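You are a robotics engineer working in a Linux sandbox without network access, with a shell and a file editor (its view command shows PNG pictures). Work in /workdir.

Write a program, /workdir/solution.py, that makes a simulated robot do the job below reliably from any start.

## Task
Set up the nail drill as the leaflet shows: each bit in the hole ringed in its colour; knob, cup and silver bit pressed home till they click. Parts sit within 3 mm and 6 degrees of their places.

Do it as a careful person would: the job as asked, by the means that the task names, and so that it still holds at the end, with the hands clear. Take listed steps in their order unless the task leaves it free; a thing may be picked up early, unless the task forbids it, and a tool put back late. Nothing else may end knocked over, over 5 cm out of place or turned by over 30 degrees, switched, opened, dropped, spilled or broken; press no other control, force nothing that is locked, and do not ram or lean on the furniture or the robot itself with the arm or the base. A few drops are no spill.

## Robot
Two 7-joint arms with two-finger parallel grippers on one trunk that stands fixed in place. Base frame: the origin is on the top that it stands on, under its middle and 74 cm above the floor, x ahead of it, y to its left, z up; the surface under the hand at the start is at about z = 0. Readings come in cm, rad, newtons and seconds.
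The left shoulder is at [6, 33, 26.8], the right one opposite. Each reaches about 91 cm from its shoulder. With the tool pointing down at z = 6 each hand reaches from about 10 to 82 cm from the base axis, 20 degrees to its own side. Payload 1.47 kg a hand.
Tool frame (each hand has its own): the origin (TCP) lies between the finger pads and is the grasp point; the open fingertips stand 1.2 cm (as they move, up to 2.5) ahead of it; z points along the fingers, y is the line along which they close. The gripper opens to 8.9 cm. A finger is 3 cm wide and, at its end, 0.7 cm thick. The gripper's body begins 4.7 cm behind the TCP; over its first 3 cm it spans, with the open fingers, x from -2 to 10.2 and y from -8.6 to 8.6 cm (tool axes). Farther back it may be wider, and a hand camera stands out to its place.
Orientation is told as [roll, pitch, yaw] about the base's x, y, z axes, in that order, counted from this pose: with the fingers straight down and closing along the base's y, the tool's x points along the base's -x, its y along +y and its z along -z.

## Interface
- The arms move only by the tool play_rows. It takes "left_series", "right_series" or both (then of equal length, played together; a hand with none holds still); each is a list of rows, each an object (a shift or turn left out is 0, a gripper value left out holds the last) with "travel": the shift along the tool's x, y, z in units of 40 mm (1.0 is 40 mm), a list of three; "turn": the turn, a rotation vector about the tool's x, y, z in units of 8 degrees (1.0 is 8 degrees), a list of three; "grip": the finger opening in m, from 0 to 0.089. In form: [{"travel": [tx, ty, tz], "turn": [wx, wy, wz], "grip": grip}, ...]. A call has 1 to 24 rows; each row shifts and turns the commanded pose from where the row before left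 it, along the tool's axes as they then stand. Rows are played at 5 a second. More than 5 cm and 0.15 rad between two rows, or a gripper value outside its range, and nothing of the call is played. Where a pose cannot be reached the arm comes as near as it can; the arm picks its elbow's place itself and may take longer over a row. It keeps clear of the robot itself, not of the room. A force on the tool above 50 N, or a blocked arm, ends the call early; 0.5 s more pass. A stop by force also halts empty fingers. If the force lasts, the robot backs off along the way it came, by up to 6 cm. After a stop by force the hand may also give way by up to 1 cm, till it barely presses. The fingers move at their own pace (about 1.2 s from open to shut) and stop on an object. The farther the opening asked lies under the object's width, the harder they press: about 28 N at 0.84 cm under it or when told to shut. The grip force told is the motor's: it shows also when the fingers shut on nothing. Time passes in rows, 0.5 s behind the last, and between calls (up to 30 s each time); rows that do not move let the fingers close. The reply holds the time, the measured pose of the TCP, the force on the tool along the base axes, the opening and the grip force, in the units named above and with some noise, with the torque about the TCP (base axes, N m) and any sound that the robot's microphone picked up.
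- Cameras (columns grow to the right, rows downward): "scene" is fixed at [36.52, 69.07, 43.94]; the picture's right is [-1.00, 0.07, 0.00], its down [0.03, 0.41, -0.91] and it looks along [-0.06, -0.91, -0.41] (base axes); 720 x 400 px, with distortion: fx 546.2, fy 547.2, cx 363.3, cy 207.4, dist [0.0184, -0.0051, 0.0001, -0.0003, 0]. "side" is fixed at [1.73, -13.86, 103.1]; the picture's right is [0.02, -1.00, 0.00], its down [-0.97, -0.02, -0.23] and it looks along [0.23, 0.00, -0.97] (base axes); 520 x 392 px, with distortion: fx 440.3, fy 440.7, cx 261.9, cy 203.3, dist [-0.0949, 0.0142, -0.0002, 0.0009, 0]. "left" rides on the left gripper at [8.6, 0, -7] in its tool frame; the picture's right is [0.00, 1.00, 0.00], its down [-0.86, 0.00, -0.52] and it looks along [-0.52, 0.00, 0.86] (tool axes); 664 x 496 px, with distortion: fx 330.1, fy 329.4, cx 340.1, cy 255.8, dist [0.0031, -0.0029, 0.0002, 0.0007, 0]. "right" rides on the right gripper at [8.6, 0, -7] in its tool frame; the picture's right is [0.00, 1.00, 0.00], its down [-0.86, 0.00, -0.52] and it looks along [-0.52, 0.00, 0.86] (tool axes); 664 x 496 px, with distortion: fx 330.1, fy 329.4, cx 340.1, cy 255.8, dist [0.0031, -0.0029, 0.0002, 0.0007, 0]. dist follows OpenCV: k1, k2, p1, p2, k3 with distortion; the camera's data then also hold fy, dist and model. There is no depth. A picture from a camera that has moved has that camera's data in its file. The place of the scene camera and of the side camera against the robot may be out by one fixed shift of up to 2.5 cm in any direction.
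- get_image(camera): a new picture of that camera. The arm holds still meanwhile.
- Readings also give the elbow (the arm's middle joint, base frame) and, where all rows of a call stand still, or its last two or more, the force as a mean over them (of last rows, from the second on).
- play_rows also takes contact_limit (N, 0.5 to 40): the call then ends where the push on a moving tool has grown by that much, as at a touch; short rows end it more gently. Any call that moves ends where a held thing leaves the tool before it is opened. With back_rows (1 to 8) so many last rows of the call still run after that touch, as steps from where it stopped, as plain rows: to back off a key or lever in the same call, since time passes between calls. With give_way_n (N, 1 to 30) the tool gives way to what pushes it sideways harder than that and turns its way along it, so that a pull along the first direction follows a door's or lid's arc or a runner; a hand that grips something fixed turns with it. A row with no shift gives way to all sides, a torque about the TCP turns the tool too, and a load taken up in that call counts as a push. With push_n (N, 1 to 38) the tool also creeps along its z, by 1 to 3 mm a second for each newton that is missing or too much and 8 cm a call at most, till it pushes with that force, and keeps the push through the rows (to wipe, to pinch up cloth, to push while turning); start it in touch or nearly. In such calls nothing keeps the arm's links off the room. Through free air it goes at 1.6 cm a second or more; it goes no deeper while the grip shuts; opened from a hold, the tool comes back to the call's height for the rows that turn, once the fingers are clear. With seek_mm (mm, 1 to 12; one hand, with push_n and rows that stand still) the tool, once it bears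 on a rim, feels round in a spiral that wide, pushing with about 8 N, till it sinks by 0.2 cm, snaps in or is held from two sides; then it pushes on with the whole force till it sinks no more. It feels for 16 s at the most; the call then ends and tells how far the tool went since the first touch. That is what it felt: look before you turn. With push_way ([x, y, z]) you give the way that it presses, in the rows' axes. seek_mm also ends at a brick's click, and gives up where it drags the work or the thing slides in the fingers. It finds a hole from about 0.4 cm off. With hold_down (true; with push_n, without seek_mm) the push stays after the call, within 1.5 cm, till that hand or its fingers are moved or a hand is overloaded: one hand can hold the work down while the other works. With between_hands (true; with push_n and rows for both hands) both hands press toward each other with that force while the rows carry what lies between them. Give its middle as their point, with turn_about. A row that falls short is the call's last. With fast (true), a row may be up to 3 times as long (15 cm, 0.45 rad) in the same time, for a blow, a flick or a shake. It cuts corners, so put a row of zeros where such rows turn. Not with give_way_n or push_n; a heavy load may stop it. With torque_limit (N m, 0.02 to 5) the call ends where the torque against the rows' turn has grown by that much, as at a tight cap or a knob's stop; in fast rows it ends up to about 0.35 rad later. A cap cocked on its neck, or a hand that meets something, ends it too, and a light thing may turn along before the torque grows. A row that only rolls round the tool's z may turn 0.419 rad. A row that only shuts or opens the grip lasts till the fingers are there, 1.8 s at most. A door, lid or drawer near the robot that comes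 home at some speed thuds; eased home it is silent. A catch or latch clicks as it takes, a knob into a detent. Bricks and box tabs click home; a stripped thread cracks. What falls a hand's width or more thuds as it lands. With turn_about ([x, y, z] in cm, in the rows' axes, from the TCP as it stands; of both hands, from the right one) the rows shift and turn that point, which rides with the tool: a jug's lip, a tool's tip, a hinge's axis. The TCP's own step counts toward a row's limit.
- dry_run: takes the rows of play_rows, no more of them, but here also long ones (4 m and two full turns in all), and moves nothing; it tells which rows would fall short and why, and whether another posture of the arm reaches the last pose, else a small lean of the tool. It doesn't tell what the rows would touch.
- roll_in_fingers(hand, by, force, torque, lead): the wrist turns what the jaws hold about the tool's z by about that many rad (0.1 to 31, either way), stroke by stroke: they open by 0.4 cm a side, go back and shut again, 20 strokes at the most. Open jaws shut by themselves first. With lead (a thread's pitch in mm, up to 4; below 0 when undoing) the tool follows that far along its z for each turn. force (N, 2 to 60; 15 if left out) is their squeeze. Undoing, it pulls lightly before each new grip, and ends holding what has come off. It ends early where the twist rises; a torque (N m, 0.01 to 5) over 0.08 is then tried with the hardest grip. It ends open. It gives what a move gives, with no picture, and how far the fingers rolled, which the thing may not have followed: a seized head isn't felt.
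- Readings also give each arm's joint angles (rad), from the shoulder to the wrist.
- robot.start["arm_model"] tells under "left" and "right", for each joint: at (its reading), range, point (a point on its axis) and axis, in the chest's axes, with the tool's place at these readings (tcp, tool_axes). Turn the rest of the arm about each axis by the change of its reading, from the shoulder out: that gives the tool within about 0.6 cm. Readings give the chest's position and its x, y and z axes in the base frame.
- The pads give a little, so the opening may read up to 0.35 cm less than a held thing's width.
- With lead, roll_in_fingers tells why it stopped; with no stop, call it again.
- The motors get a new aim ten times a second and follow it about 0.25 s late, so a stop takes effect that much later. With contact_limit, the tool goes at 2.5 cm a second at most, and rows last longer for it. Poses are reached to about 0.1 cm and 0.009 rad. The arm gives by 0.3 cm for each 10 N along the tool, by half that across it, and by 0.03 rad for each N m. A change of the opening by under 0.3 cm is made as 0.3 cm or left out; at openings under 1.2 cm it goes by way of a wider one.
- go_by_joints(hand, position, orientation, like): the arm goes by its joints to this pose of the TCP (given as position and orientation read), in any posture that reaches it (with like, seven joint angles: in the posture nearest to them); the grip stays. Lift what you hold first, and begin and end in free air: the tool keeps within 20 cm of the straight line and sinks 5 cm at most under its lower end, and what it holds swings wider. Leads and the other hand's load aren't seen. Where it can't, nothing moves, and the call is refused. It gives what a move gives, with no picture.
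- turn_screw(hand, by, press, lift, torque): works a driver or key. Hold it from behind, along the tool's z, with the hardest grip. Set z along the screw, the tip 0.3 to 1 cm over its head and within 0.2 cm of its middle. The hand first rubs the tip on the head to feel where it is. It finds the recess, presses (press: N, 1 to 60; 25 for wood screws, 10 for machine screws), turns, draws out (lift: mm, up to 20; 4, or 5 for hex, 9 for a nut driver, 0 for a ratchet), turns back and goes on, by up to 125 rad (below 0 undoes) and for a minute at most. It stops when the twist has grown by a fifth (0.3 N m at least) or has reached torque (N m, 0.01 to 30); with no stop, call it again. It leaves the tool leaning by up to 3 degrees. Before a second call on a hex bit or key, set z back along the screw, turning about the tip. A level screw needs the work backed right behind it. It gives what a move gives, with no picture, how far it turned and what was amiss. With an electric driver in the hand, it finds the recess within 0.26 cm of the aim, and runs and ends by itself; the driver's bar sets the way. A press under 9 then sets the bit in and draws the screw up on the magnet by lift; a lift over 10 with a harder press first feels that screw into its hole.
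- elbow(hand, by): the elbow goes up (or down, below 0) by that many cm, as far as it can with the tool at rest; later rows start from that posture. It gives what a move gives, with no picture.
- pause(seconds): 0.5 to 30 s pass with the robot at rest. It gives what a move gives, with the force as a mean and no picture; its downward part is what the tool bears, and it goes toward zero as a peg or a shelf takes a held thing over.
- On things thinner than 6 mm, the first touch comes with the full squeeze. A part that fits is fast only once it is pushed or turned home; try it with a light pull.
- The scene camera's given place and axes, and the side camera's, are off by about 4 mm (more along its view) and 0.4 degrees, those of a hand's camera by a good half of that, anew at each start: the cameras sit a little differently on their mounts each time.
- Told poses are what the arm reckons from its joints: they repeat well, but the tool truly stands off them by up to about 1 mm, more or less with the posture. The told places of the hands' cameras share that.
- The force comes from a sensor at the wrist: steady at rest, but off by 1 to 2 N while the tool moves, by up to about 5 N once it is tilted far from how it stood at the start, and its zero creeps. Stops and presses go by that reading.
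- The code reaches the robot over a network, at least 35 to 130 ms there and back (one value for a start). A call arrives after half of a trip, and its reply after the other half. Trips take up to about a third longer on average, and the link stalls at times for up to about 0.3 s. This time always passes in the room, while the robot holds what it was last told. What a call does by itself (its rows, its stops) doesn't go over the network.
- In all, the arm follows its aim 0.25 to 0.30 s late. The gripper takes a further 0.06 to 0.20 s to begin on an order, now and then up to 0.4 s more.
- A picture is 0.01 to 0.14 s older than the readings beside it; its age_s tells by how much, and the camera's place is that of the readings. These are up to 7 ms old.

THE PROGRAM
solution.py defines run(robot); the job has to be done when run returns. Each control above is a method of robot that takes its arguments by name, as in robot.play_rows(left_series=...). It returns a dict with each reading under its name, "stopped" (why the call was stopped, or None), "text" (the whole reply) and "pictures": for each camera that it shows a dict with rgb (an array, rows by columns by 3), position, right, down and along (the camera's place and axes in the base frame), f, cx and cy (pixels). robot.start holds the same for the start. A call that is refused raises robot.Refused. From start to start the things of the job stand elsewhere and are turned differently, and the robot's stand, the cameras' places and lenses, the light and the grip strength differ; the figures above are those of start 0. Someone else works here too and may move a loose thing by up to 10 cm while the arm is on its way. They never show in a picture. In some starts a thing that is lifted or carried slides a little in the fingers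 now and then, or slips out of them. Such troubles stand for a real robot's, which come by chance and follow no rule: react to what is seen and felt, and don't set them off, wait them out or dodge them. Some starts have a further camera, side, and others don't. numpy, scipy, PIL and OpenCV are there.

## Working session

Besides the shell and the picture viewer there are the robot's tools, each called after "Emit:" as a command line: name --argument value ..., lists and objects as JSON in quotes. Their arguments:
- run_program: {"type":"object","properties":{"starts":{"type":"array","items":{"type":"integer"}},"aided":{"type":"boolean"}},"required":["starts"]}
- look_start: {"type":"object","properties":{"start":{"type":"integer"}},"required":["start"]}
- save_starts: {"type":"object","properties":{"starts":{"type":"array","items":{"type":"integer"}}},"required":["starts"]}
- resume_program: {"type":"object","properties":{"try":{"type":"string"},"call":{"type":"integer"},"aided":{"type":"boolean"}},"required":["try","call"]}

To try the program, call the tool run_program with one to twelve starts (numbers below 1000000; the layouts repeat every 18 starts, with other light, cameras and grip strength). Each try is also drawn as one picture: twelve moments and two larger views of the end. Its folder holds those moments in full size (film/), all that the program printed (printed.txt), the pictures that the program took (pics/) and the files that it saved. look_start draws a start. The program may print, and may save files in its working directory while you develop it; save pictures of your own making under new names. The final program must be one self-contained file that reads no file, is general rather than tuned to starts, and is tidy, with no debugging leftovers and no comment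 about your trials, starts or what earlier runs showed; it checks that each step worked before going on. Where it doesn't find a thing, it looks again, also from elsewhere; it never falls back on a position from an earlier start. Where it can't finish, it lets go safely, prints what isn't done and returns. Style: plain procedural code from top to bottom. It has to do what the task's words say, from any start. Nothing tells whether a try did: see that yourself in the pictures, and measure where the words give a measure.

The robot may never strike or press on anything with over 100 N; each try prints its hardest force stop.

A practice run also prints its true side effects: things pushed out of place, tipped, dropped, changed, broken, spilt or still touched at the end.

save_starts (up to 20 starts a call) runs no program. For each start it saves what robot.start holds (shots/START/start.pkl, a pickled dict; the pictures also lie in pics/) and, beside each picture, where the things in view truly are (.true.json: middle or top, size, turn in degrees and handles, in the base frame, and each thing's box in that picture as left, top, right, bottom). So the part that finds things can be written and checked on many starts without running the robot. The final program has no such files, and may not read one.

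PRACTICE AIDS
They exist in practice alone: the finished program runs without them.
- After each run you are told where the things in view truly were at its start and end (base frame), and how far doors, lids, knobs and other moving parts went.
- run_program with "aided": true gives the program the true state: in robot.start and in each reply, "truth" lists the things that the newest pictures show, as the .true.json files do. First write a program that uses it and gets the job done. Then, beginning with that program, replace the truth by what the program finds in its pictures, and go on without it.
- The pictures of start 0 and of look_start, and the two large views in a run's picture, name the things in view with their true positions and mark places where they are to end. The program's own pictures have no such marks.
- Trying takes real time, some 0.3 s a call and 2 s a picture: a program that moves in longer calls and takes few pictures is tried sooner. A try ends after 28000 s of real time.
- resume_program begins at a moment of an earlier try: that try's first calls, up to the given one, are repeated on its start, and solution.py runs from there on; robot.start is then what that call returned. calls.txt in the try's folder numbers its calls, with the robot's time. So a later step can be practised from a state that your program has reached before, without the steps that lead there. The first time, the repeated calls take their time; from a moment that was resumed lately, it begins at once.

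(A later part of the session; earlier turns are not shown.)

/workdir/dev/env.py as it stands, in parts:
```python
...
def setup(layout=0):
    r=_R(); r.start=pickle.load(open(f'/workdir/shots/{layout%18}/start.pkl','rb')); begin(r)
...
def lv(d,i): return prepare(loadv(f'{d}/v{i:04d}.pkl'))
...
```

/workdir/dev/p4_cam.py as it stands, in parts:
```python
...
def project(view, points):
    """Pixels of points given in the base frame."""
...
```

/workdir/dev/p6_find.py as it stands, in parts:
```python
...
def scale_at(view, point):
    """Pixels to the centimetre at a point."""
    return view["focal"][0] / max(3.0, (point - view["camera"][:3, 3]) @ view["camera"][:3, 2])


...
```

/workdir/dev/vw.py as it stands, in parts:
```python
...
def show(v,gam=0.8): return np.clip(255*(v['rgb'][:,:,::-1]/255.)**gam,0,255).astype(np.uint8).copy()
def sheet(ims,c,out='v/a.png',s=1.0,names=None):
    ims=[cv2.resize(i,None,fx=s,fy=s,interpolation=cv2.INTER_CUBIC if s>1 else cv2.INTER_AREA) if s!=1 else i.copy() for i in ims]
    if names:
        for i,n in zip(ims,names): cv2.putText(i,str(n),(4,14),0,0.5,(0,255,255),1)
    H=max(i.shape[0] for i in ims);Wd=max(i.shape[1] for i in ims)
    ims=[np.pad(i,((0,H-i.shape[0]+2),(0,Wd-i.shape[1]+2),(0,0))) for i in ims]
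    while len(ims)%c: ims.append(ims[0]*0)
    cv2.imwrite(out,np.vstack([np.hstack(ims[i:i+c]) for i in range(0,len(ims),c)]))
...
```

```bash
cd /workdir && cat dev/env.py dev/vw.py dev/rv.py dev/log.py dev/res.sh dev/x4.py | head -260; ls runs/027_start56 | head -20
```

```text
import sys,os,pickle,glob,time,json
sys.path.insert(0,'/workdir/dev')
for _f in sorted(glob.glob('/workdir/dev/p[0-9]_*.py')): exec(compile(open(_f).read(),_f,'exec'))
from vw import *
np.set_printoptions(precision=3,suppress=True,linewidth=180)
class _R: pass
def setup(layout=0):
    r=_R(); r.start=pickle.load(open(f'/workdir/shots/{layout%18}/start.pkl','rb')); begin(r)
setup(0)
def oldview(f,hand,width=8.87):
    p=pickle.load(open(f,'rb')); cam=told_camera(p)
    return prepare(dict(hand=hand,rgb=p['rgb'],tool=cam@inv(W['told mount'][hand]),camera=cam,focal=np.array([p['f'],p['fy']]),centre=np.array([p['cx'],p['cy']]),dist=p['dist'],width=width,id=os.path.basename(f)[:-4]))
_prep=prepare
def prepare(v):
    if 'other hand' not in v:
        o=other_hand(v['hand']);v['other hand']=hand_slabs(tool_poses(o,v['q'][o])[0],8.9) if 'q' in v else []
    return _prep(v)
def log(*a): pass
def lv(d,i): return prepare(loadv(f'{d}/v{i:04d}.pkl'))
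def overlay(v,items,centre=None,h=None,size=440,others=(),gam=0.7,found=False):
    """items: list of (name, pose)"""
    P=[(n,p,contours(v,n,p,others)) for n,p in items]
    if centre is None:
        n,p=items[0]; u=project(v,apply(p,model(n)['skin'])); centre=(u.min(0)+u.max(0))/2
        if h is None: h=max(14,(u.max(0)-u.min(0)).max()*0.62)
    s=size/(2*h)
    M=np.array([[s,0,size/2-s*centre[0]],[0,s,size/2-s*centre[1]]])
    im=cv2.warpAffine(show(v,gam),M,(size,size),flags=cv2.INTER_CUBIC)
    for n,p,(loc,st) in P:
        if not len(loc): continue
        a=project(v,apply(p,loc-st*0.22))@M[:,:2].T+M[:,2]; b=project(v,apply(p,loc+st*0.22))@M[:,:2].T+M[:,2]
        for x,y in zip(a,b): cv2.line(im,tuple(int(t*16) for t in x),tuple(int(t*16) for t in y),(0,255,0),1,cv2.LINE_AA,4)
    return im
def pp(p): return f"{p[:3,3].round(2)} z{p[:3,2].round(3)} yaw{np.degrees(yaw_of(p)):.1f}"
TN={'nail drill base':'base','bit block':'block','green bullet bit':'green bit','yellow barrel bit':'yellow bit','blue ball bit':'blue bit','red drum bit':'red bit','wire brush':'brush','orange sanding sleeve':'orange sleeve','purple sanding sleeve':'purple sleeve','clear hood':'hood','drill handpiece':'handpiece','speed knob':'knob','charging cup':'cup','bit strip':'rack','pink cone bit':'pink bit','white flame bit':'white bit','handpiece rest':'rest','silver carbide bit':'silver bit','nail drill leaflet':'leaflet'}
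def true_pose(x):
    n=TN[x['name']]; R=rot(Z*np.radians(x['yaw']))@rot(X*np.radians(x['tilt'] if x['tilt']>10 else 0))
    if n=='leaflet': return n,frame(x['centre'],R)@frame((0,-x['size'][1]/2,-x['size'][2]/2))
    p=frame(x['centre'],R)@frame((0,0,-x['size'][2]/2))
    if x['tilt']==0 and x['foot_top_z'][0]==0: p[2,3]=0
    return n,p
def truth_of(V):
    T={}
    for v in V:
        for x in v.get('truth') or []:
            if x['name'] not in TN: print('unknown',x);continue
            n,p=true_pose(x)
            if 'sleeve' in n:
                k=[m for m in T if m.startswith(n) and np.linalg.norm(T[m][:3,3]-p[:3,3])<1]
                n=k[0] if k else n+' '+str(1+sum(m.startswith(n) for m in T))
            T.setdefault(n,p)
    return T
import pickle,glob,sys,cv2,numpy as np
def loadv(f):
    v=pickle.load(open(f,'rb')); v['rgb']=cv2.imdecode(v['rgb'],1); v['file']=f; return v
def views(d): return [loadv(f) for f in sorted(glob.glob(d+'/v*.pkl'))]
def show(v,gam=0.8): return np.clip(255*(v['rgb'][:,:,::-1]/255.)**gam,0,255).astype(np.uint8).copy()
def sheet(ims,c,out='v/a.png',s=1.0,names=None):
    ims=[cv2.resize(i,None,fx=s,fy=s,interpolation=cv2.INTER_CUBIC if s>1 else cv2.INTER_AREA) if s!=1 else i.copy() for i in ims]
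    if names:
        for i,n in zip(ims,names): cv2.putText(i,str(n),(4,14),0,0.5,(0,255,255),1)
    H=max(i.shape[0] for i in ims);Wd=max(i.shape[1] for i in ims)
    ims=[np.pad(i,((0,H-i.shape[0]+2),(0,Wd-i.shape[1]+2),(0,0))) for i in ims]
    while len(ims)%c: ims.append(ims[0]*0)
    cv2.imwrite(out,np.vstack([np.hstack(ims[i:i+c]) for i in range(0,len(ims),c)]))
if __name__=='__main__':
    d=sys.argv[1];c=int(sys.argv[2]);s=float(sys.argv[3]);ids=[int(x) for x in sys.argv[4:]]
    V=[loadv(f'{d}/v{i:04d}.pkl') for i in ids] if ids else views(d)
    sheet([show(v) for v in V],c,s=s,names=[v['id'] for v in V])
# rv.py RUN:call:name[:halfsize_cm] ...  crops of saved views with the believed pose, with scores
exec(open('/workdir/dev/env.py').read())
ims=[]
for a in sys.argv[1:]:
    d,c,n,*h=a.split(':'); setup(int(d.split('start')[1])); v=lv('/workdir/runs/'+d,int(c)); W['at']=dict(v['at']); W['walls']=[wall(X,200)]
    p=W['at'].get(n)
    if p is None:
        hand=[k for k,x in v['held'].items() if x[0]==n][0]; p=tool_poses(hand,v['q'][hand])[0]@v['held'][hand][1]
        if hand==v['hand']: p=v['tool']@v['held'][hand][1]
    skip=(n,)+BENEATH.get(n,()); s,q=weigh([v],n,p,skip); sr,qr=weigh([v],n,reversed_pose(n,p),skip)
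    print(a,'score',round(s,2),'rev',round(sr,2),'judge',np.round(judge([v],n,q,skip),2).ravel(),'borne',round(fit([v],n,q,ON_TOP,others=occluders(skip))[1],2),'d',(q-p)[:3,3].round(2))
    m=middle_of(n,p); ims.append(overlay(v,[(n,q)],centre=project(v,m),h=scale_at(v,m)*(float(h[0]) if h else model(n)['reach']*1.7),size=400,others=occluders(skip)))
sheet(ims,4)


# ================================================================ development only
import pickle as _pickle, time as _time, traceback as _tb
_LOG = open("log.txt", "a", buffering=1)
_T0 = _time.time()
_N = [0]
np.set_printoptions(precision=2, suppress=True, linewidth=200)


def log(*a):
    print(f"[{_N[0]:4d} {W.get('clock', 0):6.1f} {_time.time() - _T0:5.0f} cpu{_time.process_time():4.0f}]", *a, file=_LOG)


def pp(p):
    return f"{p[:3, 3].round(2)} z{p[:3, 2].round(3)} yaw{np.degrees(yaw_of(p)):.1f}"


class _Spy:
    def __init__(self, robot):
        self.r, self.start, self.Refused = robot, robot.start, robot.Refused

    def __getattr__(self, name):
        def call(**k):
            _N[0] += 1
            try:
                r = getattr(self.r, name)(**k)
            except self.Refused as e:
                _N[0] -= 1
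                log("   REFUSED", name, str(e)[:200], np.round(k.get("like", 0), 2))
                raise
            W["clock"] = r.get("clock", W.get("clock", 0))
            if "truth" in r:
                W["truth"] = r["truth"]
            if name in ("play_rows", "go_by_joints"):
                h = k.get("hand") or ("left" if "left_series" in k else "right")
                o = {a: b for a, b in k.items() if a not in ("hand", "left_series", "right_series", "position", "orientation", "like")}
                n = len(k.get(h + "_series", []))
                extra = [l for l in r["text"].split("\n") if any(w in l.lower() for w in ("sound", "click", "thud", "short", "left the", "slid", "heard", "seek", "touch"))]
                dq = f" dq{np.abs(np.subtract(k['like'], r[h + '_joint angles'])).max():.2f} q{np.round(r[h + '_joint angles'], 1)}" if "like" in k else ""
                log("   ", name[:4], h[0], n, o or "", r[h + "_position"], "F", r[h + "_contact_force"], "w", r[h + "_width"], "g", r[h + "_gripper_force"], dq,
                    "STOP " + str(r["stopped"])[:90] if r["stopped"] else "", [e[:200] for e in extra] or "")
            elif name == "dry_run":
                log("    dry", r["text"][:200])
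            return r
        return call


_look = look


def look(hand):
    v = _look(hand)
    v["id"] = _N[0]
    d = {k: x for k, x in v.items() if k in ("hand", "rgb", "tool", "camera", "focal", "centre", "dist", "width", "q", "id", "other hand")}
    d["at"], d["held"], d["mount"], d["truth"] = dict(W["at"]), dict(W["held"]), dict(W["mount"]), W.get("truth")
    d["rgb"] = cv2.imencode(".png", d["rgb"])[1]
    _pickle.dump(d, open(f"v{_N[0]:04d}.pkl", "wb"))
    log("    look", hand, pp(v["tool"]))
    return v


_begin = begin


def begin(robot):
    _begin(_Spy(robot))


def keep(views, items):
    """Saves crops with the fitted outlines."""
    ims = []
    for v in views:
        n, p = items[0]
        u = project(v, apply(p, model(n)["skin"]))
        c, h = (u.min(0) + u.max(0)) / 2, max(60, np.ptp(u, axis=0).max() * 0.75)
        s = 200 / h
        M = np.array([[s, 0, 200 - s * c[0]], [0, s, 200 - s * c[1]]])
        im = cv2.warpAffine((255 * (v["rgb"][:, :, ::-1] / 255.) ** 0.7).astype(np.uint8), M, (400, 400), flags=cv2.INTER_CUBIC)
        for k, (n, p) in enumerate(items):
            loc, st = contours(v, n, p, occluders((n,)))
            for e in project(v, apply(p, loc)) @ M[:, :2].T + M[:, 2]:
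                cv2.circle(im, (int(e[0] * 16), int(e[1] * 16)), 12, (0, 255, 0) if k == 0 else (0, 200, 255), -1, cv2.LINE_AA, 4)
        ims.append(im)
    im = np.hstack(ims)
    cv2.putText(im, f"{_N[0]} {items[0][0]}", (4, 14), 0, 0.5, (0, 0, 255), 1)
    cv2.imwrite(f"k{_N[0]:04d}.jpg", im)


RESUME = None
LEFT = [99]


def checkpoint():
    d = {k: v for k, v in W.items() if k not in ("robot", "views", "models", "found")}
    _pickle.dump(d, open(f"c{_N[0]:04d}.pkl", "wb"))
    log("checkpoint")
    LEFT[0] -= 1
    if LEFT[0] < 0:
        raise Trouble("dev stop")


def resumed(robot):
    if RESUME:
        W.update(_pickle.load(open(RESUME, "rb")), robot=_Spy(robot), views=[])
        _N[0] = int(RESUME[-8:-4])
        W.setdefault("refused", {h: [] for h in HANDS})
        W.setdefault("clicks", 0), W.setdefault("faults", []), W.setdefault("mistaken", [])
        W.setdefault("failed", {h: [] for h in HANDS}), W.setdefault("been", {h: [] for h in HANDS})
        note(robot.start)
    return RESUME


def said(reply):
    return [l[:400] for l in reply["text"].split("\n") if l and not l.startswith(("left_", "right_", "chest", "clock"))]
#!/bin/bash
# res.sh rundir call [steps]
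cd /workdir; dev/build.sh $4; printf "RESUME = '/workdir/runs/$1/c%04d.pkl'\nLEFT = [${3:-99}]\n" $2 >> solution.py; ls runs/$1/c$(printf %04d $2).pkl


def run(robot):
    W.update(_pickle.load(open('/workdir/runs/024_start62/c0031.pkl', "rb")), robot=_Spy(robot), views=[])
    note(robot.start)
    dice, out = np.random.default_rng(3), []

    def pose_at(centre, b, r, z, tilt, swerve, roll):
        R = rot(Z * (b + swerve)) @ rot(Y * tilt) @ TOOL_DOWN @ rot(Z * roll)
        return frame(centre + r * (rot(Z * b) @ X) + Z * z, R)

    for hand, column in (("left", "right"), ("right", "right"), ("left", "left")):
        centre = np.array((6, 33 * SIDE[column], 0.0))
        for h in HANDS:
            park(h)
        park(other_hand(hand), centre)
        for b in np.array((0.3, 1.2) if hand != column else (0.3, 1.3, -0.8)) * -SIDE[column]:
            for flip in (0, np.pi):
                top = pose_at(centre, b, 19, 13, 0.6, 0, flip)
                c, q = postures(hand, top[None, None], obstacles())
                if not np.isfinite(c[0]):
                    log("RES none", hand, b, flip)
                    continue
                try:
                    travel(hand, q[0])
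                except Trouble as t:
                    log("RES", hand, b, flip, t)
                    continue
                for width in (1.9, 2.9, 5):
                    set_width(hand, width)
                    for _ in range(14):
                        args = dice.uniform(2, 8), dice.uniform(0.1, 1.15), dice.normal(0, 0.25), flip + dice.normal(0, 0.15)
                        bb = b + dice.uniform(-0.35, 0.35)
                        poses = [W["tool"][hand]] + [pose_at(centre, bb, r, *args) for r in 17 - 0.45 * np.arange(22)]
                        rows = []
                        for a, c in zip(poses, poses[1:]):
                            ch = inv(a) @ c
                            rows.append({"travel": (ch[:3, 3] / 4).tolist(), "turn": (turn_between(np.eye(4), ch) / np.radians(8)).tolist()})
                        t0 = _time.time()
                        r = robot.dry_run(**{hand + "_series": rows})
                        out.append(dict(hand=hand, column=column, q=dict(W["q"]), width=W["width"][hand], poses=np.array(poses), text=r["text"], args=args, b=bb, took=_time.time() - t0))
                _pickle.dump(out, open("dry.pkl", "wb"))
                log("RES", hand, column, b, flip, len(out), out[-1]["took"], out[-1]["text"][:700])
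c0031.pkl
c0056.pkl
c0088.pkl
c0191.pkl
c0220.pkl
c0248.pkl
c0279.pkl
c0312.pkl
c0337.pkl
c0364.pkl
c0393.pkl
c0421.pkl
c1170.pkl
c1212.pkl
c1259.pkl
c1349.pkl
calls.txt
film
film.png
k0044.jpg
```

```bash
cd /workdir && cat dev/p3_plan.py
```

```text
# ---------------------------------------------------------------- what is in the way

def slab(pose, size, rounding=0.0):
    """A box with rounded upright edges that stands on the pose's origin."""
    half = np.array(size, float) / 2
    return np.r_[inv(pose @ frame(half * Z))[:3].ravel(), half, rounding]


def post(foot, head, radius):
    axis = np.subtract(head, foot)
    return slab(axis_frame(foot, axis), (2 * radius, 2 * radius, np.linalg.norm(axis)), radius)


TRUNK = [post((-0.7, 0, 0), (-0.7, 0, 5.2), 5.4), post((-0.7, 0, 5), (-0.7, 0, 7), 4.2),
         slab(frame((-2.2, 0, 6.8)), (19.6, 5.6, 3.8), 0.5), post((-0.5, 0, 9), (-17, 0, 70), 2.2),
         post((-6.2, 0, 30), (-17, 0, 70), 5),
         slab(frame((-15, 0, 64)), (20, 26, 22), 3)]
TRUNK += [part for y in (-33, 33) for part in (post((6, y, 0), (6, y, 17), 4.8), post((6, y, 0), (6, y, 1.4), 6.5),
                                               slab(frame((-1, y, 0)), (6, 6, 8)))]
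# The zones round the arms' columns that the robot keeps its hands out of.
KEEP_OUT = [zone for y in (-33, 33) for zone in (slab(frame((4.65, y, 3.15)), (20, 14, 6.8), 7),
                                                 post((6.7, y, 3.15), (6.7, y, 17), 6))]


def gaps(points, slabs):
    """The distance from each point to the nearest slab."""
    slabs = np.array(slabs, np.float32)
    flat = points.reshape(-1, 3).astype(np.float32)
    x, y, z = (np.abs(flat @ slabs[:, 4 * i:4 * i + 3].T + slabs[:, 4 * i + 3]) - slabs[:, 12 + i] for i in range(3))
    x, y = x + slabs[:, 15], y + slabs[:, 15]
    side = np.sqrt(np.maximum(x, 0) ** 2 + np.maximum(y, 0) ** 2) + np.minimum(np.maximum(x, y), 0) - slabs[:, 15]
    gap = np.sqrt(np.maximum(side, 0) ** 2 + np.maximum(z, 0) ** 2) + np.minimum(np.maximum(side, z), 0)
    return gap.min(1).reshape(points.shape[:-1])


def obstacles(skip=()):
    """The trunk, the wall and the things that are known, as slabs."""
    slabs = TRUNK + KEEP_OUT + W["walls"]
    for name, pose in list(W["at"].items()) + [(name, W["tool"][hand] @ grip) for hand, (name, grip) in W["held"].items()]:
        if name not in skip:
            slabs += slabs_of(name, pose)
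    return slabs


def hand_slabs(tool, width):
    """A hand with its fingers and its camera, as slabs."""
    slabs = [slab(tool @ frame((0, 0, -21)), (7, 12, 16.4), 3), slab(tool @ frame((-4.4, 0, -14)), (3.8, 6, 7), 1),
             slab(tool @ frame((9, 0, -10.8)), (5, 4, 5.8), 1), slab(tool @ frame((5, 0, -11.7)), (5, 2.2, 3.2), 1)]
    for finger in finger_poses(width):
        joints = apply(tool @ finger, [(0, -4.2, 0.9), (0, -6, 2.8), (0, -7.6, 5 - 0.08 * width - 0.013 * width ** 2)])
        slabs += slabs_of("finger", tool @ finger) + [post(joints[0], joints[1], 1.4), post(joints[1], joints[2], 1.5)]
    return slabs


def occluders(skip=()):
    """What can hide a thing from a camera."""
    return TRUNK + [one for name, pose in W["at"].items() if name not in skip for one in slabs_of(name, pose)]


def other_hand(hand):
    return HANDS[1 - HANDS.index(hand)]


FINGER_SWEEP = 2.6


def robot_balls(hand, q):
    """Centres and radii of the balls that cover an arm with its open hand."""
    links = link_poses(hand, q)
    balls = np.vstack([BODY_BALLS, [(0, y, z, FINGER_SWEEP) for y in (-5.5, 5.5) for z in (-4.5, -0.5)]])
    centres = np.concatenate([arm_balls(hand, links), apply(links[:, 6] @ W["arm"][hand]["tool"], balls[:, :3])], 1)
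    return centres, np.r_[ARM_BALLS[:, 4], balls[:, 3]]


def ball_gaps(centres, radii, others, other_radii):
    apart = np.sum(centres ** 2, -1)[..., None] + np.sum(others ** 2, -1)[..., None, :]
    apart -= 2 * centres @ np.swapaxes(others, -1, -2)
    return (np.sqrt(np.maximum(apart, 0)) - radii[:, None] - other_radii).min((-1, -2))


def arm_room(hand, q, slabs, other=None):
    """The least gap of the arm's links to things, to the other arm and to its own hand."""
    centres, radii = robot_balls(hand, q)
    link = np.r_[ARM_BALLS[:, 0], np.full(len(radii) - len(ARM_BALLS), 7)]
    moving, near, far = (link > 2) & (link < 7), link < 4, (link > 5) & (radii != FINGER_SWEEP)
    room = (np.minimum(gaps(centres[:, moving], slabs), centres[:, moving, 2]) - radii[moving]).min(1)
    room = np.minimum(room, 1.5 * ball_gaps(centres[:, far], radii[far], centres[:, near], radii[near]) - 2.3)
    others, other_radii = robot_balls(other_hand(hand), W["q"][other_hand(hand)] if other is None else other)
    return np.minimum(room, ball_gaps(centres, radii, others.reshape(-1, 3), np.tile(other_radii, len(others))) - 2)


def hand_gaps(tools, width, slabs):
    """The least gaps of the gripper's body and of the fingers at many tool poses."""
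    balls = hand_balls(width)
    slabs = np.array(slabs)
    near = [gaps(tools[:, :3, 3], [one]).min() < 24 for one in slabs]
    centres = apply(tools, balls[:, :3])
    gap = np.minimum(gaps(centres, slabs[near]) if any(near) else 9, centres[..., 2] + 0.15) - balls[:, 3]
    return gap[:, :len(BODY_BALLS)].min(1), gap[:, len(BODY_BALLS):].min(1)


def free_room(hand, q, slabs):
    """The least gap of the arm, the hand and its load."""
    tools = tool_poses(hand, q)
    room = np.minimum(arm_room(hand, q, slabs) - 1, np.minimum(*hand_gaps(tools, W["width"][hand], slabs)))
    if W["held"].get(hand):
        name, grip = W["held"][hand]
        points = apply(tools @ grip, model(name)["skin"])
        room = np.minimum(room, np.minimum(gaps(points, slabs), points[..., 2]).min(1) - 0.5)
    return room


# ---------------------------------------------------------------- planning

def hand_costs(paths, width, slabs):
    """How cramped the hand is along each path of tool poses; infinite where it does not fit."""
    high, low = paths[:, 0], paths[:, 1]
    rise = high[:, :3, 3] - low[:, :3, 3]
    tools = np.stack([high, low] + [shifted(low, step) for step in (rise / 2, 1.5 * unit(rise), 0.6 * Z)], 1)
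    body, fingers = (gap.reshape(len(paths), -1) for gap in hand_gaps(tools.reshape(-1, 4, 4), width, slabs))
    start, body, fingers = np.minimum(body[:, 0], fingers[:, 0]), body.min(1), fingers.min(1)
    cost = 3 * np.sum(np.clip([1 - body / 2.5, 1 - fingers / 0.5], 0, 9) ** 2, 0) + np.clip(3 - start, 0, 3) / 2
    return np.where((body > 0.4) & (fingers > 0.05) & (start > 1.2), cost, np.inf)


def postures(hand, paths, slabs, other=None):
    """For each path of tool poses, the cost of the best posture that follows it, and that posture at its start."""
    low, high = W["arm"][hand]["range"]
    guesses = first_guesses(hand, paths[:, -1])
    guesses = np.concatenate([guesses, np.tile(W["q"][hand], (len(paths), 1, 1))], 1)
    count = guesses.shape[1]
    q, index = guesses.reshape(-1, 7), np.arange(len(paths) * count)
    cost, refused = np.zeros(len(q)), np.reshape(W["refused"][hand], (-1, 7))
    for step in range(paths.shape[1]):
        before = q
        q, arrived = solve(hand, paths[index // count, -1 - step], q, 7 if step else 16)
        arrived &= (np.abs(q - before).max(1) < 0.9) | (step == 0)
        q, index, cost = q[arrived], index[arrived], cost[arrived]
        if not len(q):
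            break
        room = arm_room(hand, q, slabs, other)
        strain = np.sum(np.clip(1 - np.minimum(q - low, high - q) / 0.4, 0, 1) ** 2, 1) * 3
        strain += np.clip(1 - room / 5, 0, 1) ** 2 * 4 + 0.25 * np.abs(q[:, 2]) + 0.15 * np.abs(q[:, 4])
        strain += np.clip(0.95 - q[:, 3], 0, 1) * 3 + np.clip(0.35 - np.abs(q[:, 5]), 0, 1) * 4
        strain += 8 * (np.linalg.norm((q[:, None] - refused)[..., :6], axis=2) < 0.4).any(1)
        fits = (room > 1.0) & (q[:, 3] > 0.5)
        q, index, cost = q[fits], index[fits], np.maximum(cost, strain)[fits]
        if not len(q):
            break
    costs, found = np.full(len(paths) * count, np.inf), np.zeros((len(paths) * count, 7))
    costs[index], found[index] = cost + (0.2 if hand in W["held"] else 0.06) * np.linalg.norm(q - W["q"][hand], axis=1), q
    best = costs.reshape(-1, count).argmin(1) + count * np.arange(len(paths))
    return costs[best], found[best]


def sweep(a, b):
    return np.linspace(a, b, 2 + int(np.abs(b - a).sum() / 0.07))


def route_aims(hand, ends, slabs, lane):
    """Postures for a search to head for: the ends, lifts from them, earlier ones, and ever wider random ones."""
    dice, count, tools = W["dice"], 300, tool_poses(hand, ends)
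    lifts = np.array([[3 * Z, 7 * Z, -7 * tool[:3, 2], 16 * Z] for tool in tools]).transpose(1, 0, 2).reshape(-1, 3)
    yield from ends
    yield from solve(hand, shifted(np.tile(tools, (4, 1, 1)), lifts), np.tile(ends, (4, 1)), 8)[0]
    if not np.isfinite(lane):
        yield from np.repeat([W["park"].get(hand, ends[0])] + W["been"][hand][:-7:-1], 2, 0)
    for reach in (0.5, 0.7, 0.9, 1.2) if not np.isfinite(lane) else (0.1, 0.3, 0.6):
        share = np.clip(dice.uniform(-0.4, 1.4, (count, 1)), 0, 1)
        aims = ends[0] + share * (ends[1] - ends[0])
        aims += dice.normal(-0.2 * np.eye(7)[1], reach, (count, 7)) * (dice.random((count, 7)) < 0.6)
        aims = np.clip(aims, *(W["arm"][hand]["range"] + [[0.15], [-0.15]]))
        if np.isfinite(lane):
            poses = tool_poses(hand, aims)
            poses[:, :3, 3] = (1 - share) * tools[0, :3, 3] + share * tools[1, :3, 3] + dice.normal(0, lane / 2 + 2, (count, 3))
            poses[:, 2, 3] = tools[:, 2, 3].max() + lane * dice.uniform(-0.5, 0.7, count)
            aims = solve(hand, poses, aims, 8)[0]
        yield from np.repeat(aims[(free_room(hand, aims, slabs) > 3) & (aims[:, 3] > 0.6)][:50], 2, 0)


def off_lane(places, ends):
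    """How far places lie above the higher end of a straight way, or well to its side."""
    way = ends[1, :2] - ends[0, :2]
    along = np.clip((places[:, :2] - ends[0, :2]) @ way / (way @ way + 1e-6), 0, 1)
    aside = np.linalg.norm(places[:, :2] - ends[0, :2] - along[:, None] * way, axis=1)
    return np.maximum(places[:, 2] - ends[:, 2].max(), (aside - 6) / 2)


def route(hand, goal):
    """Postures that lead to the goal through free air, or None; a load is carried as low and straight as can be."""
    for margin, lane in ((2.2, 3.5), (1.8, 9), (1.5, 18)) * (hand in W["held"]) + ((2.5, np.inf), (1.5, np.inf)):
        way = find_way(hand, goal, margin, lane)
        if way is not None:
            return way
    return None


def find_way(hand, goal, margin, lane):
    """Grows a tree of free moves from either end until they meet."""
    ends, slabs = np.array([W["q"][hand], goal]), obstacles(W["held"].get(hand, ())[:1])
    end_room, end_places = free_room(hand, ends, slabs) - 0.3, tool_poses(hand, ends)[:, :3, 3]
    if end_room[1] < -0.8:
        return None
    refused = np.reshape(W["refused"][hand], (-1, 7))
    berth = np.minimum(0.6, 0.9 * np.linalg.norm(ends[:, None] - refused, axis=2).min(0))

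    def advance(a, b):
        steps = sweep(a, b)
        for first in range(0, len(steps), 30):
            q = steps[first:first + 30]
            need = np.minimum(margin, (end_room + 4 * np.linalg.norm(q[:, None] - ends, axis=2)).min(1))
            shunned = (np.linalg.norm(q[:, None] - refused, axis=2) < berth).any(1)
            shunned |= off_lane(tool_poses(hand, q)[:, :3, 3], end_places) > lane
            tight = np.flatnonzero((free_room(hand, q, slabs) < need) | shunned)
            if len(tight):
                return steps[int(0.7 * max(0, first + tight[0] - 1))], False
        return b, True

    def grow(tree, aim):
        way = min(tree, key=lambda way: np.linalg.norm((way[-1] - aim) * (1, 1, 0.8, 1, 0.5, 0.6, 0.3)))
        q, arrived = advance(way[-1], aim)
        if arrived or np.abs(q - way[-1]).max() > 0.04:
            tree.append(way + [q])
        return arrived

    trees = [[ends[0]]], [[goal]]
    for count, aim in enumerate(route_aims(hand, ends, slabs, lane)):
        one, other = trees[count % 2], trees[1 - count % 2]
        grow(one, aim)
        if grow(other, one[-1][-1]):
            way, short = trees[0][-1] + trees[1][-1][-2::-1], [0]
            while short[-1] < len(way) - 1:
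                skips = (i for i in range(len(way) - 1, short[-1] + 1, -1) if advance(way[short[-1]], way[i])[1])
                short.append(next(skips, short[-1] + 1))
            return [way[i] for i in short[1:]]
    return None


# ---------------------------------------------------------------- moving

class Trouble(Exception):
    """A step did not work; its text says why."""


def note(reply):
    """Takes over the readings of a reply."""
    for hand in HANDS:
        turn = Rotation.from_euler("xyz", reply[hand + "_orientation"]).as_matrix() @ TOOL_DOWN
        W["tool"][hand] = frame(reply[hand + "_position"], turn)
        W["q"][hand] = np.array(reply[hand + "_joint angles"])
        W["width"][hand] = float(np.clip(reply[hand + "_width"], 0, OPEN))
    heard = reply.get("text", "").partition("heard:")[2].partition("\n")[0]
    W["clicks"] += "snap" in heard or "click" in heard
    return reply


def rows_between(a, b, step):
    count = int(np.ceil(max(np.linalg.norm(b[:3, 3] - a[:3, 3]) / step,
                            np.linalg.norm(turn_between(a, b)) / min(0.13, step / 12), 1)))
    rows = []
    for i in range(count):
        change = inv(between(a, b, i / count)) @ between(a, b, (i + 1) / count)
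        rows.append({"travel": (change[:3, 3] / 4).tolist(),
                     "turn": (turn_between(np.eye(4), change) / np.radians(8)).tolist()})
    return rows


def play(hand, rows, **options):
    """Plays rows until they end or something stops them."""
    for first in range(0, len(rows), 24):
        reply = note(W["robot"].play_rows(**{hand + "_series": rows[first:first + 24]}, **options))
        if reply["stopped"]:
            break
    return reply


def move(hand, *legs, **options):
    """Straight moves; each leg is a tool pose and the length of its rows. To fall short counts as a stop."""
    rows, pose = [], W["tool"][hand]
    for goal, step in legs:
        rows += rows_between(pose, goal, step)
        pose = goal
    reply = play(hand, rows, **options)
    tool = W["tool"][hand]
    missed = np.linalg.norm(tool[:3, 3] - pose[:3, 3]) > 0.25 or np.linalg.norm(turn_between(tool, pose)) > 0.03
    if missed and "out of reach" in reply["text"] and not reply["stopped"]:
        W["refused"][hand].append(W["q"][hand])
        reply = {**play(hand, rows_between(pose, tool, 1.5)), "stopped": "out of reach"}
    return reply


def set_width(hand, width):
    return play(hand, [{"grip": float(np.clip(width, 0, OPEN)) / 100}])


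def swing(hand, goal, halvings=3):
    """One move by joints, halved where the tool would stray from its straight line or the arm refuses it."""
    q = sweep(W["q"][hand], goal)
    tools = tool_poses(hand, q)
    places = tools[:, :3, 3]
    stray = np.linalg.norm(places - np.linspace(places[0], places[-1], len(q)), axis=1).max()
    if not halvings or stray < 15 and places[:, 2].min() > min(places[0, 2], places[-1, 2]) - 3:
        angles = Rotation.from_matrix(tools[-1, :3, :3] @ TOOL_DOWN).as_euler("xyz")
        try:
            reply = note(W["robot"].go_by_joints(hand=hand, position=places[-1].tolist(), orientation=angles.tolist(),
                                                 like=goal.tolist()))
            if reply["stopped"]:
                raise Trouble(f"the {hand} arm was stopped on its way: {reply['stopped']}")
            if np.abs(W["q"][hand] - goal).max() < 0.7:
                return True
            halvings = 0
        except W["robot"].Refused:
            pass
        if not halvings:
            W["refused"][hand].append(goal)
            return False
    middle = q[np.argmax(np.minimum(np.abs(q[:, 5]), 0.4) - 3 * np.linspace(-0.5, 0.5, len(q)) ** 2)]
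    return swing(hand, middle, halvings - 1) and swing(hand, goal, halvings - 1)


def travel(hand, goal):
    """Brings an arm through free air to a posture."""
    there = np.abs(tool_poses(hand, goal)[0] - W["tool"][hand])
    if np.abs(goal - W["q"][hand]).max() < 0.15 and there[:3, 3].max() < 0.25 and there[:3, :3].max() < 0.02:
        return
    for _ in range(4):
        way = route(hand, goal)
        if way is None:
            break
        W["been"][hand] += [W["q"][hand]] + way[:-1]
        if all(swing(hand, q) for q in way):
            return
        if np.abs(W["q"][hand] - goal).max() < 0.3:
            break
    raise Trouble(f"the {hand} arm has no free way")
```

```bash
cd /workdir && cat > dev/t60.py <<'E'
exec(open('/workdir/dev/env.py').read())
setup(56)
d='/workdir/runs/027_start56'
ids=[int(os.path.basename(f)[1:5]) for f in sorted(glob.glob(d+'/v*.pkl'))]
print([i for i in ids if 421<i<470 or 1100<i<1130 or 1255<i<1290])
ims=[];nm=[]
for i in (428,436,447,449,1109,1270):
    v=lv(d,i)
    t=[x for x in v['truth'] if 'hood' in x['name']]
    print(i,v['hand'],t and {k:t[0][k] for k in t[0] if k in('centre','size','yaw','tilt')})
    c=np.array(t[0]['centre']); u=project(v,c); h=scale_at(v,c)*11
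    s=300/h; M=np.array([[s,0,300-s*u[0]],[0,s,220-s*u[1]]])
    ims.append(cv2.warpAffine(show(v,0.7),M,(600,440),flags=cv2.INTER_CUBIC)); nm.append(i)
sheet(ims,3,names=nm)
E
python3 dev/t60.py
```

```text
[428, 436, 438, 447, 449, 458, 459, 462, 463, 469, 1109, 1111, 1113, 1115, 1117, 1119, 1121, 1123, 1126, 1129, 1258, 1259, 1266, 1270, 1272, 1274, 1276, 1278, 1280, 1282, 1288]
428 left {'centre': [42.7, 58.6, 2.8], 'size': [15.7, 5.7, 5.5], 'yaw': 74.0, 'tilt': 0}
436 left {'centre': [42.2, 58.1, 2.8], 'size': [15.7, 5.7, 5.5], 'yaw': 72.0, 'tilt': 0}
447 left {'centre': [45.8, 31.5, 2.9], 'size': [15.7, 5.7, 5.5], 'yaw': 98.0, 'tilt': 90}
449 left {'centre': [45.8, 31.5, 2.9], 'size': [15.7, 5.7, 5.5], 'yaw': 98.0, 'tilt': 90}
1109 left {'centre': [30.9, 27.9, 11.4], 'size': [15.7, 5.7, 5.5], 'yaw': 43.0, 'tilt': 167}
1270 left {'centre': [16.3, 26.9, 4.0], 'size': [15.7, 5.7, 5.5], 'yaw': 56.0, 'tilt': 135}
```

View /workdir/v/a.png

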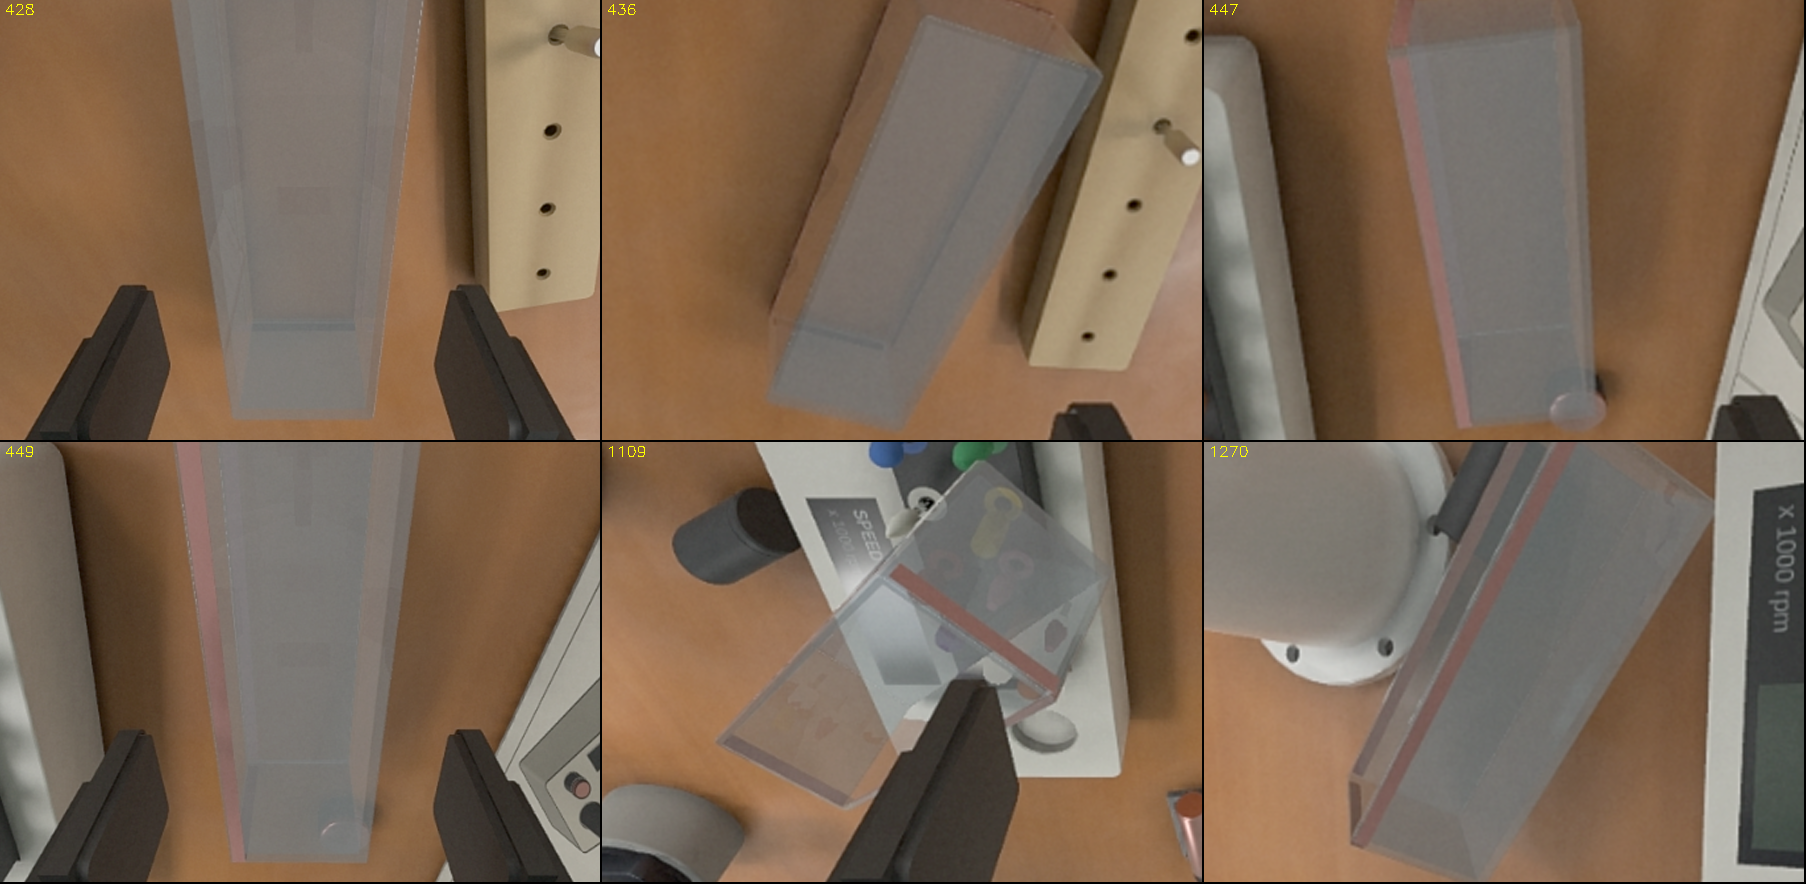

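```bash
cd /workdir && for d in runs/*; do n=$(grep -c "STOP.*\(left the\|held\|slip\)" $d/log.txt); [ $n -gt 0 ] && { echo "== $d"; grep -n "STOP.*\(left the\|held\|slip\)\|TROUBLE" $d/log.txt | cut -c1-210 | head -8; }; done 2>/dev/null | head -90
```

```text
== runs/020_start10
89:[  54  124.0   982 cpu  86] TROUBLE the block has to be taken anew
123:[  73  166.1  1063 cpu  90]     play l 4 {'push_n': 8, 'seek_mm': 3, 'push_way': [-0.003999989333341865, 0.008999806501560065, 0.9999515006080378]} [32.51, -1.2, 7.86] F [-0.2, 0.0, 0.3] w 4.99 g 28.0  STOP
321:[ 178  364.0  1384 cpu 114] TROUBLE the blue bit does not go in
428:[ 236  465.3  1559 cpu 125] TROUBLE the blue bit does not go in
457:[ 256  520.7  1658 cpu 134] TROUBLE the blue bit has to be taken anew
494:[ 274  556.0  1723 cpu 141] TROUBLE the blue bit has slid in the fingers
960:[ 502  967.2  2482 cpu 199] TROUBLE the purple sleeve 2 has slid in the fingers
1038:[ 541 1037.4  2614 cpu 209]     play r 4 {'push_n': 8, 'seek_mm': 3, 'push_way': [0.0, 0.003999989333341866, 0.9999920000106663]} [32.61, -0.86, 10.94] F [0.3, 0.3, -1.5] w 5.72 g 27.7  STOP stopped in row
== runs/020_start11
110:[  63  148.0  1035 cpu  87]     play l 4 {'push_n': 8, 'seek_mm': 3, 'push_way': [-0.006999942833473391, -0.004999856667703329, 0.9999630004323313]} [32.46, -1.36, 7.81] F [-0.3, 0.2, 0.1] w 4.99 g 26.3  ST
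714:[ 367  742.0  2068 cpu 163]     play l 4 {'push_n': 8, 'seek_mm': 3, 'push_way': [0.0019999986666669337, 0.004999969166737709, 0.9999855000517085]} [32.58, -1.04, 10.31] F [-0.9, 0.9, 0.7] w 5.72 g 26.4  ST
906:[ 469  930.9  2446 cpu 184]     play r 4 {'push_n': 8, 'seek_mm': 3, 'push_way': [0.9183931282146828, 0.011868293530180206, 0.3954910942824512]} [32.79, -14.78, 8.72] F [0.4, 0.1, 1.9] w 3.59 g 27.1  STOP s
== runs/020_start12
100:[  56  162.0  1087 cpu  84]     play r 4 {'push_n': 8, 'seek_mm': 3, 'push_way': [0.011999712002073589, -0.001999854668490923, 0.9999260010086605]} [50.92, 1.9, 7.72] F [0.4, 0.5, 0.1] w 5.0 g 27.0  STOP st
759:[ 390  829.9  2238 cpu 187]     play r 4 {'push_n': 8, 'seek_mm': 3, 'push_way': [-0.003999989333341866, -0.0019999826666989326, 0.9999900000273332]} [50.79, 2.03, 10.35] F [0.4, -0.2, 0.0] w 5.72 g 26.3  S
1026:[ 532 1114.7  2730 cpu 218] TROUBLE the handpiece has to be taken anew
1151:[ 598 1326.7  3352 cpu 231] TROUBLE the handpiece does not go in
1283:[ 664 1530.2  3962 cpu 245] TROUBLE the handpiece does not go in
1407:[ 727 1728.4  4554 cpu 257] TROUBLE the handpiece does not go in
1539:[ 793 1926.5  5054 cpu 271] TROUBLE the handpiece does not go in
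1709:[ 875 2135.5  5633 cpu 291] TROUBLE the handpiece is not seen in its place
== runs/020_start13
93:[  53  135.2  1028 cpu  82]     play r 4 {'push_n': 8, 'seek_mm': 3, 'push_way': [0.252245408634378, -0.002902985532582863, 0.9676589412070106]} [27.16, -5.85, 7.67] F [-0.1, 0.0, 0.8] w 5.04 g 28.2  STOP st
198:[ 111  268.4  1226 cpu 102]     go_b l 0  [47.66, 15.61, 37.82] F [-0.1, 0.0, 0.3] w 0.0 g 22.5  dq0.37 q[ 0.4 -0.5 -0.3  2.3  0.8  0.9  0.5] STOP stopped (left hand): the held thing left the tool; the comm
199:[ 111  268.4  1226 cpu 102] TROUBLE the left arm was stopped on its way: stopped (left hand): the held thing left the tool; the commanded pose is now the measured one
941:[ 501 1019.2  2549 cpu 198] TROUBLE the cup has to be taken anew
977:[ 522 1067.9  2634 cpu 203]     play r 4 {'push_n': 8, 'seek_mm': 3, 'push_way': [-0.9898219171041326, -0.006686179787179779, 0.1421543788286291]} [28.83, -19.66, 8.83] F [0.4, 0.2, -0.2] w 3.48 g 27.5  STO
== runs/020_start17
707:[ 362  751.4  2045 cpu 163]     play l 4 {'push_n': 8, 'seek_mm': 3, 'push_way': [8.6736173798840345e-19, -0.008999878500492072, 0.9999595002733741]} [32.47, -1.22, 10.47] F [-0.2, 0.9, 1.2] w 5.71 g 28.4  
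== runs/020_start5
82:[  51  109.0   973 cpu  87] TROUBLE the block has to be taken anew
118:[  71  165.2  1072 cpu  95]     play r 4 {'push_n': 8, 'seek_mm': 3, 'push_way': [-0.01599931734207142, -0.0019997426722988838, 0.9998700029873044]} [32.46, 3.67, 7.81] F [0.4, -0.1, -0.2] w 5.02 g 27.7  ST
211:[ 119  271.6  1222 cpu 109] TROUBLE the blue bit has to be taken anew
598:[ 313  637.9  1849 cpu 161] TROUBLE the orange sleeve 2 is not where it was
611:[ 321  660.0  1880 cpu 167] TROUBLE the orange sleeve 2 is not where it was
624:[ 329  683.0  1913 cpu 172] TROUBLE the orange sleeve 2 is not where it was
637:[ 337  705.4  1947 cpu 178] TROUBLE the orange sleeve 2 is not where it was
650:[ 345  727.0  1979 cpu 182] TROUBLE the orange sleeve 2 is not where it was
== runs/020_start7
746:[ 381  751.2  2073 cpu 178]     play l 4 {'push_n': 8, 'seek_mm': 3, 'push_way': [-0.0019999986666669333, -0.003999981333365866, 0.9999900000273331]} [26.44, -13.36, 8.13] F [-1.5, 1.0, 2.7] w 2.81 g 27.6  
== runs/020_start8
67:[  38   85.2   265 cpu  44] TROUBLE the left arm has no free way
101:[  55  122.8  1011 cpu  86]     play l 4 {'push_n': 8, 'seek_mm': 3, 'push_way': [-0.25901281639897206, -0.009658577867766041, 0.9658255913024074]} [32.54, -10.75, 7.84] F [0.0, 0.3, 1.6] w 5.0 g 27.8  STOP
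202:[ 110  234.1  1185 cpu 100] TROUBLE the blue bit has to be taken anew
567:[ 290  589.0  1764 cpu 153] TROUBLE the right arm has no free way
575:[ 292  593.6  1771 cpu 154] TROUBLE the right arm has no free way
584:[ 295  599.0  1780 cpu 155] TROUBLE the right arm has no free way
597:[ 300  608.8  1796 cpu 156] TROUBLE the right arm has no free way
606:[ 303  615.4  1806 cpu 157] TROUBLE the right arm has no free way
== runs/020_start9
527:[ 269  522.5  1633 cpu 147] TROUBLE the left arm has no free way
536:[ 272  528.2  1641 cpu 148] TROUBLE the left arm has no free way
553:[ 280  550.3  1666 cpu 149] TROUBLE the left arm has no free way
960:[ 496  973.5  2420 cpu 199] TROUBLE the fingers did not close on the cup
964:[ 497  973.5  2423 cpu 201] TROUBLE the cup is not where it was
1012:[ 523 1032.7  2532 cpu 208]     play r 4 {'push_n': 8, 'seek_mm': 3, 'push_way': [-0.9160025966398005, 0.008423999854328233, 0.4010838804733953]} [32.36, -24.89, 8.6] F [-1.7, -1.4, 0.8] w 3.53 g 27.5  STO
1044:[ 539 1056.5  2572 cpu 211] TROUBLE the handpiece is not where it was
1053:[ 543 1067.6  2588 cpu 216] TROUBLE the handpiece is not where it was
== runs/023_start32
106:[  65  146.5   282 cpu  68]     go_b l 0  [11.16, 55.72, 15.0] F [-0.1, -0.5, 0.4] w 2.36 g 1.7  dq0.08 q[ 0.3 -0.9 -1.1  2.6  2.3 -1.2  2.4] STOP stopped (left hand): the held thing left the tool; the comm
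107:[  65  146.5   282 cpu  68] TROUBLE the left arm was stopped on its way: stopped (left hand): the held thing left the tool; the commanded pose is now the measured one
152:[  92  196.6   378 cpu  74]     play l 4 {'push_n': 8, 'seek_mm': 3, 'push_way': [-0.2619092681495245, 0.004825442398337988, 0.965080437250202]} [32.6, 29.31, 7.85] F [-0.3, 0.2, 0.1] w 5.0 g 27.8  STOP sto
292:[ 163  301.2   535 cpu  88] TROUBLE there is no way to take the white bit
294:[ 163  301.2   535 cpu  88] TROUBLE there is no way to take the white bit
296:[ 163  301.2   535 cpu  89] TROUBLE there is no way to take the white bit
1023:[ 555  910.0  1531 cpu 155] TROUBLE the cup has to be taken anew
1071:[ 584  965.5  1669 cpu 161]     play r 4 {'push_n': 8, 'seek_mm': 3, 'push_way': [-0.8515842300313633, -0.0010484348959404197, 0.5242167490133818]} [32.41, 15.48, 8.69] F [0.4, 1.2, 1.4] w 3.52 g 28.0  STO
== runs/023_start33
704:[ 365  556.0   919 cpu  91]     play r 4 {'push_n': 8, 'seek_mm': 3, 'push_way': [0.001999998666666933, 0.0, 0.9999980000006664]} [32.62, -1.05, 10.38] F [-0.2, -0.9, -0.8] w 5.73 g 27.4  STOP stopped in ro
== runs/023_start34
537:[ 280  452.9   754 cpu  80] TROUBLE the left arm has no free way
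551:[ 288  470.7   767 cpu  81] TROUBLE the right arm has no free way
565:[ 292  476.2   773 cpu  81] TROUBLE the right arm has no free way
783:[ 412  680.1  1068 cpu  99]     play r 4 {'push_n': 8, 'seek_mm': 3, 'push_way': [0.004999979166692708, 0.0019999736667356835, 0.9999855000517084]} [27.42, 3.81, 10.37] F [-1.4, -1.3, 0.5] w 5.72 g 27.4  ST
809:[ 424  695.5  1090 cpu 101] TROUBLE the right arm has no free way
815:[ 428  702.2  1096 cpu 102] TROUBLE the right arm has no free way
821:[ 432  709.0  1102 cpu 102] TROUBLE the right arm has no free way
990:[ 527  876.9  1425 cpu 119]     play r 4 {'push_n': 8, 'seek_mm': 3, 'push_way': [-0.9622086523947304, -0.01034541350277418, 0.27211666923614536]} [28.8, -9.54, 9.11] F [-1.5, -0.6, 0.1] w 3.56 g 27.9  STOP
== runs/023_start37
97:[  56  123.3   238 cpu  43]     play l 4 {'push_n': 8, 'seek_mm': 3, 'push_way': [0.001999998666666932, 0.003999981333365865, 0.9999900000273328]} [32.54, -21.2, 7.84] F [-0.6, 0.9, 1.9] w 4.99 g 26.5  STOP 
588:[ 306  491.5   790 cpu  85] TROUBLE the fingers did not close on the orange sleeve 2
914:[ 478  752.6  1191 cpu 110]     play r 4 {'push_n': 8, 'seek_mm': 3, 'push_way': [-0.9898219171041326, -0.006686179787179724, 0.14215437882862914]} [32.24, -34.74, 8.89] F [-1.6, 0.4, 0.5] w 3.57 g 26.7  ST
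929:[ 485  763.5  1233 cpu 111]     play r 4 {'push_n': 8, 'seek_mm': 3, 'push_way': [-0.9881966381884028, -0.005054377090320749, 0.15310733994608963]} [32.49, -34.54, 8.88] F [1.9, 1.7, 0.4] w 3.6 g 26.2  STOP
== runs/023_start41
97:[  57  122.8   251 cpu  34]     play r 4 {'push_n': 8, 'seek_mm': 3, 'push_way': [0.275394455108166, 0.0019226613449963563, 0.9613293907236103]} [32.47, 3.21, 7.6] F [-0.6, -0.5, 1.5] w 5.0 g 27.4  STOP stop
176:[  93  175.3   361 cpu  43] TROUBLE there is no way to take the blue bit
178:[  93  175.3   361 cpu  44] TROUBLE there is no way to take the blue bit
180:[  93  175.3   361 cpu  44] TROUBLE there is no way to take the blue bit
204:[ 109  201.2   396 cpu  48] TROUBLE there is no way to take the blue bit
```

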